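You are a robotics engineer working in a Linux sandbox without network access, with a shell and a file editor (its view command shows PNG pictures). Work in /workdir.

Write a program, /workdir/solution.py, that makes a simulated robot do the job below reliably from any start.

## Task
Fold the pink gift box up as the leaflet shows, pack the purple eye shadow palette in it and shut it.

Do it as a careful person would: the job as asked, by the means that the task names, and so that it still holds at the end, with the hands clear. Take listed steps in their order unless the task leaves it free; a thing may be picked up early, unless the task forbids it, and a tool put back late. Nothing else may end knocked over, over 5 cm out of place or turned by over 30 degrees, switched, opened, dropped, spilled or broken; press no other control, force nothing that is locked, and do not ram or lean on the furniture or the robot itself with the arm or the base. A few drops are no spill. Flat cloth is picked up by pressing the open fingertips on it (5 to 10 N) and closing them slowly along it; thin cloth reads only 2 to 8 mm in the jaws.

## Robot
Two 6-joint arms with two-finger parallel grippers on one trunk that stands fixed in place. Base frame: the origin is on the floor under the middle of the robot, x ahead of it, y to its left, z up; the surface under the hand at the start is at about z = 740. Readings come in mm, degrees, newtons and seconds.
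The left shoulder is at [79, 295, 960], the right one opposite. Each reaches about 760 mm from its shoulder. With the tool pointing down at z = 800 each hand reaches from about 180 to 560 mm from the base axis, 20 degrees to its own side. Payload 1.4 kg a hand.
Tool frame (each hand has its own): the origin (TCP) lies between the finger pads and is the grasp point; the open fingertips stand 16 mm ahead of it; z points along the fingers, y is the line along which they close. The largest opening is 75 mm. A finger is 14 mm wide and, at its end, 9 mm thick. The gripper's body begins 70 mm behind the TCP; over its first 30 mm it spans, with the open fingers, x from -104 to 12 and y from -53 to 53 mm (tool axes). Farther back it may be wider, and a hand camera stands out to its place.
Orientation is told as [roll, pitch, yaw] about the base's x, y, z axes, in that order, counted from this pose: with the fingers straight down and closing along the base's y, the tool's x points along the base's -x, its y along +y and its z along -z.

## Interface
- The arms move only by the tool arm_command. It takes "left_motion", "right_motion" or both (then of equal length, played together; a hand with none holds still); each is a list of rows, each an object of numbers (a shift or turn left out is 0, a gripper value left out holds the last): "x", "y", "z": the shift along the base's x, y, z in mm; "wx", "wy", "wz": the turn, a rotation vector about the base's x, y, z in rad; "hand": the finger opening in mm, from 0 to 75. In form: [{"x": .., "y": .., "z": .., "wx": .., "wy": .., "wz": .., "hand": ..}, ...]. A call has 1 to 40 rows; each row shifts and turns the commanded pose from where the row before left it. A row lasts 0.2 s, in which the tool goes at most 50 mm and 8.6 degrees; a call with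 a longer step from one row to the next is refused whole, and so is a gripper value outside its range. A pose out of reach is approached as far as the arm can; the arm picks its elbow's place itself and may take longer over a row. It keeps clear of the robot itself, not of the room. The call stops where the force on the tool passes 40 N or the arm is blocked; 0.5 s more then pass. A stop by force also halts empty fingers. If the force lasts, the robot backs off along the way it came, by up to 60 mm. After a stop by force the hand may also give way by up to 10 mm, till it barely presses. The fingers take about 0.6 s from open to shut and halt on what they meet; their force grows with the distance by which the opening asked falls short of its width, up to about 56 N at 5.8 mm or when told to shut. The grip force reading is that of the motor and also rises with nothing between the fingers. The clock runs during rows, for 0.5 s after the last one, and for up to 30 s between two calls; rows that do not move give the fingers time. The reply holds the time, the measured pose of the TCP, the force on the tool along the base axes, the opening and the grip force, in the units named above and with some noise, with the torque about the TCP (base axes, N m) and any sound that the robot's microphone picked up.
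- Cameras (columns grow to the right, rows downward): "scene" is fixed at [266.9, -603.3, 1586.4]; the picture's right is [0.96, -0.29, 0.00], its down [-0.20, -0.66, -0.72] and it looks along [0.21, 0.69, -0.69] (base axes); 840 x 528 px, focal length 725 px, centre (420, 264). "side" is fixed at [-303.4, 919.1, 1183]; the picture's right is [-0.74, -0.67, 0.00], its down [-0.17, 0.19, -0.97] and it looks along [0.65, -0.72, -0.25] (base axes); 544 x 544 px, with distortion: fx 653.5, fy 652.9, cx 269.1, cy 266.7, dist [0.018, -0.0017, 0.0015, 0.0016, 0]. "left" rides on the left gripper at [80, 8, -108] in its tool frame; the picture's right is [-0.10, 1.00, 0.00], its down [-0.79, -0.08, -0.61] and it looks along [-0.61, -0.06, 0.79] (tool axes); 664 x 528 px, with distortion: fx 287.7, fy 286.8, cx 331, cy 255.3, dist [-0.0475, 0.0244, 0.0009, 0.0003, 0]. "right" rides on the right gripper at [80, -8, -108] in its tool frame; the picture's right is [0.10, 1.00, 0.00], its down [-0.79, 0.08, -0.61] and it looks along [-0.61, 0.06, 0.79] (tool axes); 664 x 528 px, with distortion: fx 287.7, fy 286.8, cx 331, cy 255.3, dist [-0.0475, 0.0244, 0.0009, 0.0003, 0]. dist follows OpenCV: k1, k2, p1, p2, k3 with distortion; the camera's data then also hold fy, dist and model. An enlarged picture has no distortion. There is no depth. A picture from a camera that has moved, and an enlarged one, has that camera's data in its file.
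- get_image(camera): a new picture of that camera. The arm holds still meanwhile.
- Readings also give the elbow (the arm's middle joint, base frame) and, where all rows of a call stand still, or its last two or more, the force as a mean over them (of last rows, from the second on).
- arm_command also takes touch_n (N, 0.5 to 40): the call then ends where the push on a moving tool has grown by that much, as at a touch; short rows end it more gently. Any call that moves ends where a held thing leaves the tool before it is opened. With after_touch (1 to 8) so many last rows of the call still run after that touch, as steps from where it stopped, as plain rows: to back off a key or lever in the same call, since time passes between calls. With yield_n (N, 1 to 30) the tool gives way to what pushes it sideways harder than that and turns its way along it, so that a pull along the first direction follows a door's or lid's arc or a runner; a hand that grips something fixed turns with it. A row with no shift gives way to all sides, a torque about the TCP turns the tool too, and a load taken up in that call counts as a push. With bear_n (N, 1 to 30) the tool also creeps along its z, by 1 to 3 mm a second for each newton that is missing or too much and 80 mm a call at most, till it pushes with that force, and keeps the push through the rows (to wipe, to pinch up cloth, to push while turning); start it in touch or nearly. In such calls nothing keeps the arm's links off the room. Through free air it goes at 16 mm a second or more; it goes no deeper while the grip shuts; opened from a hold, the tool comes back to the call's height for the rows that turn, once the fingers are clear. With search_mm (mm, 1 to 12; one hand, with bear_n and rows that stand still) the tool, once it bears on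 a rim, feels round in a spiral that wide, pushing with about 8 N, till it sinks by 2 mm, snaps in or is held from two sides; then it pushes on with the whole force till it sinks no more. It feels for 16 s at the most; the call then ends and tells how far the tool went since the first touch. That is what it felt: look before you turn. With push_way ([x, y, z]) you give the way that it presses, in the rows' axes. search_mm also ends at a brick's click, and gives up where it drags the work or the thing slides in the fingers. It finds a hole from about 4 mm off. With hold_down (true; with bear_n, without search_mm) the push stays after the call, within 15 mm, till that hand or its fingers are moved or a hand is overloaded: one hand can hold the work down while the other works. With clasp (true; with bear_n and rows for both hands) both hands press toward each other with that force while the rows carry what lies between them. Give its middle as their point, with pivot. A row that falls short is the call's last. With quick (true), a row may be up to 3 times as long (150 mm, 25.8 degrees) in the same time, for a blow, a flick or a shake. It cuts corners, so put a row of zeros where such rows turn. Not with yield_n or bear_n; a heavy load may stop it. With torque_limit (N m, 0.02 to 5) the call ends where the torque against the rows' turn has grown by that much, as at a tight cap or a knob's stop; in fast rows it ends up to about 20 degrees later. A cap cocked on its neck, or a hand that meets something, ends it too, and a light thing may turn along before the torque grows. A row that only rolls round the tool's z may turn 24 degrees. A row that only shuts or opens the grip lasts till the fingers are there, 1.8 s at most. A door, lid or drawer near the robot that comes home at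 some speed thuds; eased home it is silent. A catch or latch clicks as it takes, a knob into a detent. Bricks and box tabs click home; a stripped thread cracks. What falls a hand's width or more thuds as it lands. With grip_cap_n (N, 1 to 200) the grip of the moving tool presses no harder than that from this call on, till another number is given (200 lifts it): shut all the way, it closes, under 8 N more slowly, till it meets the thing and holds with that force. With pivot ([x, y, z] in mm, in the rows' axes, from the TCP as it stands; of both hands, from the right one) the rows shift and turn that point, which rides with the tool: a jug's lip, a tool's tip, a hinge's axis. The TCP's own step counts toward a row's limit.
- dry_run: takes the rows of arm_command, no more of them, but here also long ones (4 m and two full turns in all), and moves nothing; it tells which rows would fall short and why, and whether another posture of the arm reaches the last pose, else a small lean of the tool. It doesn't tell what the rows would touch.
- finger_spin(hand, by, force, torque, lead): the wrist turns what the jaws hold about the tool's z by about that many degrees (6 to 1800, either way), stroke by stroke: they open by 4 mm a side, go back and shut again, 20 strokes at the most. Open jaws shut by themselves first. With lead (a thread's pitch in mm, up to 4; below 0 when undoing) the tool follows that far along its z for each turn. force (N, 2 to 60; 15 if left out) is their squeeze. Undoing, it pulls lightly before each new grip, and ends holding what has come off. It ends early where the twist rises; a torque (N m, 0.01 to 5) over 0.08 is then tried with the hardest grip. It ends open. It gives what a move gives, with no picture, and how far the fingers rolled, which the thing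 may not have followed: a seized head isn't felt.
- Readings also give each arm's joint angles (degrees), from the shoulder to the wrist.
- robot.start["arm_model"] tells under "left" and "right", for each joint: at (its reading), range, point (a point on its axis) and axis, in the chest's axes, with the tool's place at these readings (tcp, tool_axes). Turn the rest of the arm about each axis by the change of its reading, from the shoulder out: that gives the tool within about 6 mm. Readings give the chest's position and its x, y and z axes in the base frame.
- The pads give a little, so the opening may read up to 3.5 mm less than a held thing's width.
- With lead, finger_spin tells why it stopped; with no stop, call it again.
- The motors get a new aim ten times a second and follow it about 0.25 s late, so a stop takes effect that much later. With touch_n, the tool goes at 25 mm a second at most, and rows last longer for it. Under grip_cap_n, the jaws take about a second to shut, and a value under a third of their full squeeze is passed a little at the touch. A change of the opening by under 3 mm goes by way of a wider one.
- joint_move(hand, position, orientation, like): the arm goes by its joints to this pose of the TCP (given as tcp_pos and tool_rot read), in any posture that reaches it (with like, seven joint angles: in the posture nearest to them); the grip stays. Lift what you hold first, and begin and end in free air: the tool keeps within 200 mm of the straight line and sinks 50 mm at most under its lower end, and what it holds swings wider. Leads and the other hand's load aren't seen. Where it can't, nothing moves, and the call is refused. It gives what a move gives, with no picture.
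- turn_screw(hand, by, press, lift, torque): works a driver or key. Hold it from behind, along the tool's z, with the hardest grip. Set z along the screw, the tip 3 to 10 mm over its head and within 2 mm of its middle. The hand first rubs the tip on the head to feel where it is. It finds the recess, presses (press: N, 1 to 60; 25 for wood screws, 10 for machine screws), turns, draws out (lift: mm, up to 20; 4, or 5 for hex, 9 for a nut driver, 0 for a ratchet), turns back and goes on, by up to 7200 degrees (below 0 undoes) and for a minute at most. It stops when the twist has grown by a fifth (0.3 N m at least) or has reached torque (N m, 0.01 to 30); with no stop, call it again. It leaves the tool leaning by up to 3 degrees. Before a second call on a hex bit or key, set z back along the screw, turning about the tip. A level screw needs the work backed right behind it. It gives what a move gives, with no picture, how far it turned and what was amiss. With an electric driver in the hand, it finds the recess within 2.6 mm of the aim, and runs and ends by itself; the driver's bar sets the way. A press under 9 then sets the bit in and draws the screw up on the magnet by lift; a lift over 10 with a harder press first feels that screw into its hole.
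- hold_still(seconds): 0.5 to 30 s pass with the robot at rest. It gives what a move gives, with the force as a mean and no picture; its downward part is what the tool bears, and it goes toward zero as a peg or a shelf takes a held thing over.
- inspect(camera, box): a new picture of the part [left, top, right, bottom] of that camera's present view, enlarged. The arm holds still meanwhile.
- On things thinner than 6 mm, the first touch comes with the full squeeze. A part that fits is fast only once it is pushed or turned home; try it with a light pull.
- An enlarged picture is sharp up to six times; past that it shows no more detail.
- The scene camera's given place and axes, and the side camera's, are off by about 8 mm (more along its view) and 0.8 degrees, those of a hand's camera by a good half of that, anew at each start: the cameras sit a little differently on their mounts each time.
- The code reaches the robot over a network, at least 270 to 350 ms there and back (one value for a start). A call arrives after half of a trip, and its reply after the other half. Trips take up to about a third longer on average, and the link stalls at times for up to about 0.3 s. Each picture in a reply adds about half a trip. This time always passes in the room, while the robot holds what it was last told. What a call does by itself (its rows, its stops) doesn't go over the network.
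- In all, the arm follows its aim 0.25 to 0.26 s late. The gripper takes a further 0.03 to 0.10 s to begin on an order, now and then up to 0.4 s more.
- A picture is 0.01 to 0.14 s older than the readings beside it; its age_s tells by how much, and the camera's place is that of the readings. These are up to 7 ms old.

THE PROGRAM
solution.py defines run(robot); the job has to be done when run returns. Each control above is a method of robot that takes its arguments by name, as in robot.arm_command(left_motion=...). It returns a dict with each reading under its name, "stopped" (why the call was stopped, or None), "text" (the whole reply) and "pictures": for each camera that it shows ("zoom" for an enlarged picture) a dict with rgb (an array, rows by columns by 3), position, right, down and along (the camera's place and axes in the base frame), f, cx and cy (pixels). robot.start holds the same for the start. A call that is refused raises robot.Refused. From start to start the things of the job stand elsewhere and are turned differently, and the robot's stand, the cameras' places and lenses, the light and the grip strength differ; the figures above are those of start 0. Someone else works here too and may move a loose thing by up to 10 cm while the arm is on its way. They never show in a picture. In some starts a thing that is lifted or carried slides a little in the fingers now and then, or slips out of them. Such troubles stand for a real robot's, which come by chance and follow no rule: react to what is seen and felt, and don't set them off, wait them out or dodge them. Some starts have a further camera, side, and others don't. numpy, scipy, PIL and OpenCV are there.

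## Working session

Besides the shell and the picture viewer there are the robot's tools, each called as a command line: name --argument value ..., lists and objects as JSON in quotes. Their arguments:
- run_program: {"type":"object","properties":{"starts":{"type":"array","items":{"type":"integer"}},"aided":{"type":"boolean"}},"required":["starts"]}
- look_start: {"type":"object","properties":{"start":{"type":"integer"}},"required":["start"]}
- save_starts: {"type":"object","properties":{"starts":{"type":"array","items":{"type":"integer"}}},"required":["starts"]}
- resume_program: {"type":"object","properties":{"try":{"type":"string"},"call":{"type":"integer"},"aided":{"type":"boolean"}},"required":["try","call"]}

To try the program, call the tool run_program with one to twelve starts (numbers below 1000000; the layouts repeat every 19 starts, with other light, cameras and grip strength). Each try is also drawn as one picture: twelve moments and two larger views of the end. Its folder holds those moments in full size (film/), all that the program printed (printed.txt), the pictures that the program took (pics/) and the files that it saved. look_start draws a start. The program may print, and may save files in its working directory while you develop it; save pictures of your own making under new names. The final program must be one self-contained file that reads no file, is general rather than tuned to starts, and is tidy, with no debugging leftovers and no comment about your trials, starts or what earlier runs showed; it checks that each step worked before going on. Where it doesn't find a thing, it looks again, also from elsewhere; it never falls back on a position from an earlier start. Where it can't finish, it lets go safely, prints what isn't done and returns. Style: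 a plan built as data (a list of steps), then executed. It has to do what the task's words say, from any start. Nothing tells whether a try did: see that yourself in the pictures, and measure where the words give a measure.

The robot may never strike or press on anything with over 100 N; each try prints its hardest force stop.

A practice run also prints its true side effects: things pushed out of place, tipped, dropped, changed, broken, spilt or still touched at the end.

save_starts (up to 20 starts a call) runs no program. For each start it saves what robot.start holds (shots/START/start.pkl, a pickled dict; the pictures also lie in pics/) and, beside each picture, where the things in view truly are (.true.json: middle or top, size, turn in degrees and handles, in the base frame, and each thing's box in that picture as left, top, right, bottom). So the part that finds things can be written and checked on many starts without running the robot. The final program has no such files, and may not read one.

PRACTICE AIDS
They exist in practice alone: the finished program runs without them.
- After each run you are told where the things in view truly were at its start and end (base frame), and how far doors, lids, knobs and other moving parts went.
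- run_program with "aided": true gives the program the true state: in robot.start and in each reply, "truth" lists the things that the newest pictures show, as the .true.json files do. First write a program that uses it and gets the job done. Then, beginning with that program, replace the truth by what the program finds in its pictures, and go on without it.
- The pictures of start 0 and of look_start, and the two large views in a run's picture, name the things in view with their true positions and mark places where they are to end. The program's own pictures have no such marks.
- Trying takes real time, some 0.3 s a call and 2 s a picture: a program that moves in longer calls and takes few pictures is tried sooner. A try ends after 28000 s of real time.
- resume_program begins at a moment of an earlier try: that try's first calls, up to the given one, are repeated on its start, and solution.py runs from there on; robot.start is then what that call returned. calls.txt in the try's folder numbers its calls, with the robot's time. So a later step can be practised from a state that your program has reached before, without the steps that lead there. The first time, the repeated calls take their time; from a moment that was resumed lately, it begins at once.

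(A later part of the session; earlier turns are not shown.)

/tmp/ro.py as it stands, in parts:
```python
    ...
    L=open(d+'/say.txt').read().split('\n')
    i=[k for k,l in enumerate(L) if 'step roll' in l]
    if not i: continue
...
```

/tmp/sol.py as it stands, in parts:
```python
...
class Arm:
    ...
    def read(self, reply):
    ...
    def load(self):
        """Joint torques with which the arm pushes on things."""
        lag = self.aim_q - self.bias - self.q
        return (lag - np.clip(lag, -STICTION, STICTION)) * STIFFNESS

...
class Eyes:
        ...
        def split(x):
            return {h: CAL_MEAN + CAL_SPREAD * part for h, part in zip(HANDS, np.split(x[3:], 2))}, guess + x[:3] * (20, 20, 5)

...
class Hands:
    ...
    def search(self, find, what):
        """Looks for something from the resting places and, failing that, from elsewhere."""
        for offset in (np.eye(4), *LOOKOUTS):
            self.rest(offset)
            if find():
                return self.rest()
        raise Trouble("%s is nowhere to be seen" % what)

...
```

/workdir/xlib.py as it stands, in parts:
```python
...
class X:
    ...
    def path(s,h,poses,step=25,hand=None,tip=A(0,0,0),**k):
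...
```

```bash
cd /workdir; cat > /tmp/an.py <<'E'
import pickle,sys
L=pickle.load(open('/workdir/runs/%s/log.pkl'%sys.argv[1],'rb')); names=sys.argv[4:]; last=None
for c in range(int(sys.argv[2]),int(sys.argv[3])):
    if c not in L: continue
    a=L[c][2]; row=[a.get(n) for n in names]
    if all(r is None for r in row): continue
    if last is None or any(r is not None and (l is None or abs(r-l)>1.5) for r,l in zip(row,last)): print(c,L[c][0],dict(zip(names,row)))
    last=[l if r is None else r for r,l in zip(row,last or row)]
E
python /tmp/an.py 057_start161 240 626 bearL bearR back lid | cut -c1-150; sed -i 's/^    i=\[k for/    if not any("FIT" in l for l in L): continue\n    i=[k for/' /tmp/ro.py; python /tmp/ro.py 46
```

```text
240 inspect {'bearL': -0.1, 'bearR': -0.3, 'back': -0.0, 'lid': -0.0}
245 arm_command {'bearL': 154.6, 'bearR': -0.3, 'back': 0.1, 'lid': 0.0}
247 arm_command {'bearL': 92.8, 'bearR': -0.3, 'back': 0.0, 'lid': 0.0}
256 arm_command {'bearL': 91.7, 'bearR': 1.4, 'back': 0.0, 'lid': 0.0}
257 arm_command {'bearL': 91.7, 'bearR': 152.4, 'back': 0.0, 'lid': 0.0}
259 arm_command {'bearL': 91.6, 'bearR': 92.9, 'back': 0.0, 'lid': 0.0}
260 arm_command {'bearL': 91.6, 'bearR': 90.0, 'back': 0.1, 'lid': 0.1}
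304 arm_command {'bearL': 91.2, 'bearR': 83.9, 'back': 0.0, 'lid': -0.0}
353 arm_command {'bearL': 91.1, 'bearR': 75.0, 'back': 0.2, 'lid': 0.1}
603 arm_command {'bearL': 90.2, 'bearR': 76.6, 'back': 18.3, 'lid': 52.8}
604 hold_still {'bearL': 90.2, 'bearR': 78.7, 'back': 20.6, 'lid': 49.6}
605 arm_command {'bearL': 90.2, 'bearR': 79.0, 'back': 6.3, 'lid': 24.0}
614 arm_command {'bearL': 114.7, 'bearR': 113.1, 'back': 29.1, 'lid': 85.7}
616 arm_command {'bearL': 91.7, 'bearR': 90.0, 'back': 13.3, 'lid': 47.3}
625 arm_command {'bearL': 133.6, 'bearR': 135.2, 'back': 27.1, 'lid': 96.2}
47/38  e  1.2 mx 36 nip   2 101 24 | s78  12  59 87 |  24  73 91  -14 38 e101/109 F -12. |  53  98 89 |  80  84 88 |  96  83 89 n 2
47/40  e  0.6 mx 37 nip  13  88 26 | s76  16  54 83 |  29  60 92  -17 42 e104/110 F -14. |  55  98 89 |  83  81 90 | 100  79 89 n 2
47/42  e  2.3 mx 40 nip  13  89 26 | s76  17  52 86 |  32  57 92  -14 43 e105/109 F -13. |  52  98 91 | 105  70 89 | 103  75 90 n 2
47/44  e  0.1 mx 35 nip   8  94 26 | s76  14  54 87 |  36  98 90   -8 23 e 90/ 90 F  -7. |  52  98 90 | 107  70 90 | 103  76 90 n 2
47/47  e  1.0 mx 22 nip  10 100 17 | s78   7  61 85 |  19  71 91  -16 42 e105/108 F -13. |  58  92 88 |  74  87 90 |  98  81 89 n 2
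47/50  e  0.4 mx 43 nip  10 100 18 | s77  12  59 84 |  28  73 90  -14 37 e100/104 F -11. |  56  98 89 |  82  82 90 |  98  81 89 n 2
47/54  e  1.8 mx 38 nip   5  97 25 | s76  15  59 84 |  26  72 91  -14 37 e108/110 F -11. |  52  98 90 |  78  86 88 | 104  74 90 n 2
50/58  e  0.7 mx 36 nip   9  93 25 | s77  16  58 82 |  26  66 91  -18 41 e105/110 F -12. |  52  97 89 |  82  80 88 | 100  79 89 n 2
50/60  e  0.6 mx 43 nip  12  89 25 | s75  20  52 85 |  34  61 91  -15 41 e101/110 F -13. |  55  97 91 |  93  73 88 | 102  77 90 n 2
50/62  e  1.5 mx 46 nip  10  97 21 | s78  21  55 82 |  32  61 92  -16 40 e105/106 F -10. |  60  95 89 |  82  80 88 |  98  81 89 n 2
50/64  e  2.1 mx 28 nip  28  89 19 | s74  16  57 83 |  26  65 90  -17 42 e 97/112 F -12. |  53  97 89 | 106  71 90 |  98  80 89 n 2
50/65  e  2.5 mx 49 nip  42  70 17 | s78  39  44 84 |  56  42 92  -15 42 e103/103 F -14. |  73  76 90 |  98  67 89 | 107  67 90 n 14
50/67  e  1.1 mx 43 nip   5  98 25 | s78  17  56 86 |  29  66 91  -15 41 e105/107 F -13. |  54  98 89 |  78  85 89 | 100  78 89 n 2
50/68  e  0.5 mx 29 nip   8  94 25 | s76  11  56 85 |  24  79 88  -12 36 e 96/100 F -10. |  52  96 89 |  82  80 88 |  98  81 89 n 2
50/70  e -0.2 mx 25 nip   6  95 25 | s75  10  56 86 |  19  67 92  -16 43 e107/112 F -15. |  23  84 90 |  75  86 90 |  98  81 89 n 2
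50/71  e  1.6 mx 37 nip  12  90 25 | s76  16  51 87 |  30  64 91  -14 40 e103/107 F -12. |  55  97 91 | 106  71 90 | 106  70 90 n 8
50/72  e  1.2 mx 39 nip   3  99 24 | s77  11  60 86 |  22  73 91  -16 40 e104/110 F -13. |  53  98 89 |  81  81 88 |  95  84 89 n 2
50/74  e  0.3 mx 40 nip  11  91 26 | s76  17  51 85 |  38  97 88   -8 22 e 90/ 90 F  -6. |  55  98 89 |  76  86 89 | 101  77 90 n 2
50/75  e  0.0 mx 38 nip  11  92 24 | s76  17  54 86 |  30  72 91  -16 37 e101/106 F -12. |  54  96 91 |  83  79 88 | 100  79 89 n 2
54/103 e  2.2 mx 44 nip   8  95 24 | s77  15  52 91 |  32  62 91  -16 41 e104/108 F -13. |  52  97 89 | 105  71 89 | 101  78 90 n 2
54/108 e  1.6 mx 32 nip   8  95 25 | s76  14  51 89 |  27  64 91  -15 41 e103/109 F -12. |  50  97 88 | 106  71 90 | 104  75 90 n 2
54/114 e  1.4 mx 41 nip   8  94 24 | s77  17  55 84 |  29  66 91  -17 41 e101/107 F -13. |  55  98 89 |  82  80 88 |  98  81 89 n 14
54/116 e  1.8 mx 36 nip  10  93 26 | s77  15  54 87 |  32  72 91  -14 36 e 96/101 F -11. |  55  98 89 |  78  82 88 |  98  81 89 n 2
54/117 e  1.0 mx 32 nip  10  93 24 | s76  13  57 85 |  24  68 91  -14 40 e104/110 F -13. |  53  97 91 |  80  81 88 | 102  77 90 n 2
54/118 e  2.2 mx 25 nip   3 101 22 | s77   9  59 87 |  19  69 92  -14 42 e109/111 F -12. |  27  89 89 |  76  85 88 |  99  80 89 n 2
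54/119 e  1.5 mx 25 nip   4  98 25 | s77  10  59 86 |  19  73 91  -14 40 e107/108 F -12. |  54  98 88 |  80  81 88 |  98  81 89 n 2
54/120 e  1.2 mx 44 nip  12  99 21 | s78  20  55 80 |  40  63 88  -14 37 e 93/ 98 F -10. |  54  98 88 |  76  87 89 | 104  71 89 n 4
55/121 e  2.7 mx 43 nip   8  96 24 | s78  15  56 88 |  38  64 91  -16 36 e 96/103 F -11. |  52  96 90 | 104  71 89 | 101  78 90 n 2
55/123 e  2.3 mx 43 nip   8  96 23 | s76  18  53 84 |  35  72 90  -14 35 e 95/102 F -10. |  52  96 91 | 106  71 90 | 106  71 90 n 6
55/124 e  1.9 mx 44 nip   1 103 23 | s77  12  60 86 |  23  66 92  -15 41 e113/112 F -13. |  24  75 92 |  70  88 88 | 101  77 90 n 2
55/125 e  1.3 mx 42 nip  18  91 15 | s78  19  55 83 |  34  64 91  -15 39 e103/104 F -13. |  52  96 90 |  79  85 88 | 102  77 90 n 2
55/126 e -1.0 mx 35 nip   7  97 24 | s77  15  58 81 |  28  71 88  -17 39 e 98/103 F -12. |  55  97 89 |  79  84 89 |  98  81 89 n 2
55/128 e  1.8 mx 32 nip   5  98 24 | s77  13  57 85 |  23  69 91  -14 40 e106/109 F -12. |  54  98 88 |  83  79 88 | 106  71 90 n 4
55/129 e  2.0 mx 43 nip   7  96 24 | s77  18  53 84 |  32  62 91  -15 39 e102/106 F -12. |  54  98 89 |  79  82 88 |  99  80 89 n 2
55/131 e  0.5 mx 27 nip   2 101 25 | s76  10  59 86 |  20  83 90  -15 35 e 97/104 F -11. |  55  98 88 |  78  85 89 | 102  77 90 n 2
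57/152 e  1.1 mx 29 nip   4 100 24 | s77  11  57 88 |  22  72 91  -15 39 e108/109 F -13. |  54  98 88 |  80  84 89 |  97  82 89 n 2
57/154 e -0.6 mx 41 nip   4 100 22 | s78  15  62 82 |  24  69 91  -18 40 e108/111 F -13. |  52  97 89 |  78  85 89 |  97  82 89 n 2
57/155 e  0.9 mx 41 nip  11  93 25 | s77  18  54 84 |  31  63 91  -14 40 e103/107 F -12. |  54  98 89 |  78  85 88 |  97  82 89 n 2
57/156 e  0.6 mx 40 nip   9  93 26 | s76  17  53 86 |  32  68 91  -16 38 e102/106 F -11. |  55  97 88 | 104  71 89 | 106  70 90 n 4
57/161 e  2.4 mx 39 nip   7 100 22 | s77  16  54 87 |  38  98 88   -6 22 e 90/ 90 F  -7. |  65  85 88 |  75  88 88 |  97  82 89 n 2
57/165 e  0.3 mx 38 nip  11  94 26 | s78  16  55 90 |  33  67 91  -16 38 e103/104 F -12. |  53  97 89 | 106  71 89 |  99  80 89 n 2
57/168 e  0.8 mx 44 nip  10  93 25 | s77  19  54 85 |  34  64 91  -15 39 e 97/105 F -12. | 107  41 88 | 110  53 89 | 112  62 90 n 18
57/170 e  2.5 mx 29 nip   9  93 26 | s77  12  58 86 |  20  73 91  -14 40 e107/110 F -13. |  55  98 89 |  80  84 89 | 102  77 90 n 2
```

```bash
cd /workdir; cat > /tmp/ro2.py <<'E'
import glob,os,re,sys,pickle
for d in sorted(glob.glob('/workdir/runs/05[457]*_start*')):
    L=open(d+'/say.txt').read().split('\n'); log=pickle.load(open(d+'/log.pkl','rb'))
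    i=[k for k,l in enumerate(L) if 'step roll' in l]
    if not i: continue
    seg=L[i[0]:i[0]+15]; cu=[int(l.split()[0]) for l in seg if ' curl ' in l]
    fits=[re.search(r'q [\d.]+ \[(.*?)\]',l)[1].split() for l in ([l for l in L[:i[0]] if 'FIT' in l][-1],[l for l in L[i[0]:] if 'FIT' in l][0])]
    f=lambda a:'%3.0f %3.0f %2.0f e%3.0f/%3.0f s%2.0f'%tuple(a.get(n,-1) for n in('inner','top','front','fearL','fearR','sideR'))
    print(os.path.basename(d)[-3:],' | '.join(f(log[c][2])+' w%.0f g%.0f'%(log[c][1]['right_grip_width'],log[c][1]['right_grasp_force']) for c in (cu[1],cu[2]-1,cu[2])),'moved %.0f'%(float(fits[1][1])-float(fits[0][1])))
E
python /tmp/ro2.py; sed -n '/step raise the front/,/step roll/p' runs/057_start161/say.txt | cut -c1-170;  sed -n '/step roll/,/FIT/p' runs/057_start161/say.txt | head -4| cut -c1-170
```

```text
103  32  62 91 e104/108 s85 w34 g1 |  36  97 88 e 90/ 90 s90 w34 g1 |  52  97 89 e 90/ 90 s90 w31 g5 moved 3
108  27  64 91 e103/109 s85 w34 g1 |  29  96 87 e 90/ 90 s90 w33 g1 |  50  97 88 e 90/ 90 s90 w34 g2 moved 4
114  29  66 91 e101/107 s86 w34 g2 |  33  97 88 e 89/ 89 s90 w33 g1 |  55  98 89 e 90/ 90 s90 w31 g3 moved 2
116  32  72 91 e 96/101 s88 w34 g1 |  31  97 88 e 90/ 90 s90 w33 g1 |  55  98 89 e 90/ 90 s90 w30 g3 moved 2
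117  24  68 91 e104/110 s86 w33 g2 |  29  97 88 e 90/ 90 s90 w33 g1 |  53  97 91 e 90/ 90 s90 w30 g6 moved 2
118  19  69 92 e109/111 s85 w34 g2 |  19  90 89 e 91/101 s92 w33 g1 |  27  89 89 e 91/ 99 s92 w30 g0 moved 3
119  19  73 91 e107/108 s87 w34 g1 |  26  96 87 e 89/ 93 s92 w33 g1 |  54  98 88 e 90/ 90 s90 w30 g2 moved 1
120  40  63 88 e 93/ 98 s85 w34 g1 |  39  90 87 e 89/ 89 s89 w34 g1 |  54  98 88 e 90/ 90 s90 w30 g1 moved -1
121  38  64 91 e 96/103 s87 w34 g3 |  38  97 88 e 90/ 90 s90 w34 g1 |  52  96 90 e 90/ 90 s90 w31 g6 moved 3
123  35  72 90 e 95/102 s89 w33 g2 |  37  90 87 e 89/ 89 s89 w33 g1 |  52  96 91 e 90/ 90 s90 w31 g6 moved 2
124  23  66 92 e113/112 s85 w34 g1 |  23  70 92 e113/111 s87 w34 g0 |  24  75 92 e113/111 s89 w30 g0 moved -1
125  34  64 91 e103/104 s86 w34 g2 |  40  97 88 e 90/ 90 s90 w33 g0 |  52  96 90 e 90/ 90 s90 w31 g5 moved 2
126  28  71 88 e 98/103 s86 w34 g1 |  34  90 86 e 89/ 89 s90 w34 g1 |  55  97 89 e 90/ 90 s90 w30 g3 moved 0
128  23  69 91 e106/109 s86 w33 g1 |  31  97 88 e 90/ 89 s90 w33 g1 |  54  98 88 e 90/ 90 s90 w30 g2 moved 0
129  32  62 91 e102/106 s84 w34 g2 |  34  94 87 e 89/ 89 s89 w34 g1 |  54  98 89 e 90/ 90 s90 w30 g1 moved 1
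131  20  83 90 e 97/104 s90 w34 g1 |  26  94 87 e 89/ 92 s92 w33 g1 |  55  98 88 e 90/ 90 s90 w30 g2 moved 1
152  22  72 91 e108/109 s87 w34 g1 |  32  97 88 e 90/ 89 s90 w34 g1 |  54  98 88 e 90/ 90 s90 w30 g4 moved 3
154  24  69 91 e108/111 s86 w34 g1 |  33  97 88 e 89/ 89 s90 w34 g1 |  52  97 89 e 90/ 90 s90 w30 g4 moved -1
155  31  63 91 e103/107 s85 w34 g2 |  34  94 87 e 90/ 90 s90 w34 g1 |  54  98 89 e 90/ 90 s90 w30 g3 moved 1
156  32  68 91 e102/106 s87 w33 g2 |  37  91 87 e 89/ 89 s89 w34 g2 |  55  97 88 e 90/ 90 s90 w30 g3 moved 3
161  38  98 88 e 90/ 90 s90 w34 g1 |  39  98 88 e 90/ 90 s90 w34 g1 |  65  85 88 e 89/ 89 s89 w31 g2 moved 2
165  33  67 91 e103/104 s87 w34 g1 |  36  98 89 e 90/ 90 s90 w33 g1 |  53  97 89 e 90/ 90 s90 w30 g5 moved 2
168  34  64 91 e 97/105 s86 w34 g1 |  42  97 88 e 90/ 90 s90 w33 g0 | 107  41 88 e 89/ 89 s86 w30 g2 moved -6
170  20  73 91 e107/110 s87 w34 g1 |  29  94 87 e 89/ 92 s92 w34 g1 |  55  98 89 e 90/ 90 s90 w30 g2 moved 1
295 step raise the front wall
   NOTE 302 ['stopped in row 5 (right hand): the force on the tool passed its limit at 40 N (the readings are from after the stop); the commande']
302 TROUBLE a move was stopped
   FIT 310 t=854 q 1.00 [370. 115. -12.] err [0.  2.6 0.7] front -1/0, inner 14/15
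310 step raise the front wall
   315 up [-27.   2. 106.] tilt -55 F [-3. -0. -1.] w 53.9 g 0 inner=22.7 fL=88.7 fR=88.6 top=6.3 front=86.7
   FIT 322 t=899 q 0.99 [370. 114. -12.] err [0.2 2.1 0.7] front 50/48, top 8/2, inner 10/17
322 move [376.  50.  -5.]
   FIT 334 t=929 q 0.98 [374.  50.  -4.] err [0.  2.8 0.3] top 8/2, inner 10/17
334 step crease the top of the front wall
   340 pinch [27. -9. 35.] tilt -25 F [-0.  0. -1.] w 2.2 g 58 inner=6.4 top=8.7 front=50.6
   341 bent 118 [ 58. -14.  13.] tilt 32 F [  2.  -0. -19.] w 1.9 g 59 inner=7.0 top=99.5 front=22.2
   FIT 347 t=964 q 0.98 [373.  54.  -4.] err [0.9 2.4 0.6] front 37/35, inner 15/12
347 step roll the front wall over the ears and click it home
347 step roll the front wall over the ears and click it home
   352 curl [-8. -1. 42.] tilt -52 F [-6. -0. -1.] w 40.0 g 1 inner=16.3 fL=98.6 fR=100.3 sL=78.2 sR=77.1 top=53.9 front=87.0
   353 curl [-6.  1. 22.] tilt -14 F [ 1. -1. -7.] w 33.5 g 1 inner=38.5 fL=89.7 fR=89.6 sL=90.0 sR=90.0 top=97.6 front=87.9
   356 curl [-8. -0.  6.] tilt 0 F [0. 0. 0.] w 30.9 g 2 inner=65.1 fL=89.4 fR=89.4 sL=88.8 sR=88.7 top=85.4 front=87.7
```

```bash
cd /workdir; ls; wc -l core.py vis.py track.py see.py hands.py skills.py job.py; cat stub.py
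```

```text
__pycache__
build.py
core.py
dev.py
feas.py
ghost.py
hands.py
job.py
lab.py
labjob.py
mont.py
old
pics
resume.txt
runs
see.py
shots
skills.py
solution.py
start0
stub.py
track.py
vdata.py
vdata2.py
vis.py
xlib.py
  343 core.py
  222 vis.py
  211 track.py
  142 see.py
  206 hands.py
  522 skills.py
  171 job.py
 1817 total
import sys; sys.path.insert(0,'/workdir')
from dev import *
EXP={(512,181):[(0,-20,0)],(491,48):[(38,-10,0)],(513,2):[(15,-68,20)],(454,136):[(-6,-21,3)],(422,172):[(5,-88,0)],(382,210):[(130,-20,10)],(462,74):[(5,3,4)],(273,123):[]}
@session
def run(job):
    job.drops=EXP[min(EXP,key=lambda k:np.linalg.norm(job.body.robot.box()[:2]-k))]
    say('EXP',job.drops)
    execute(job,PLAN)
```

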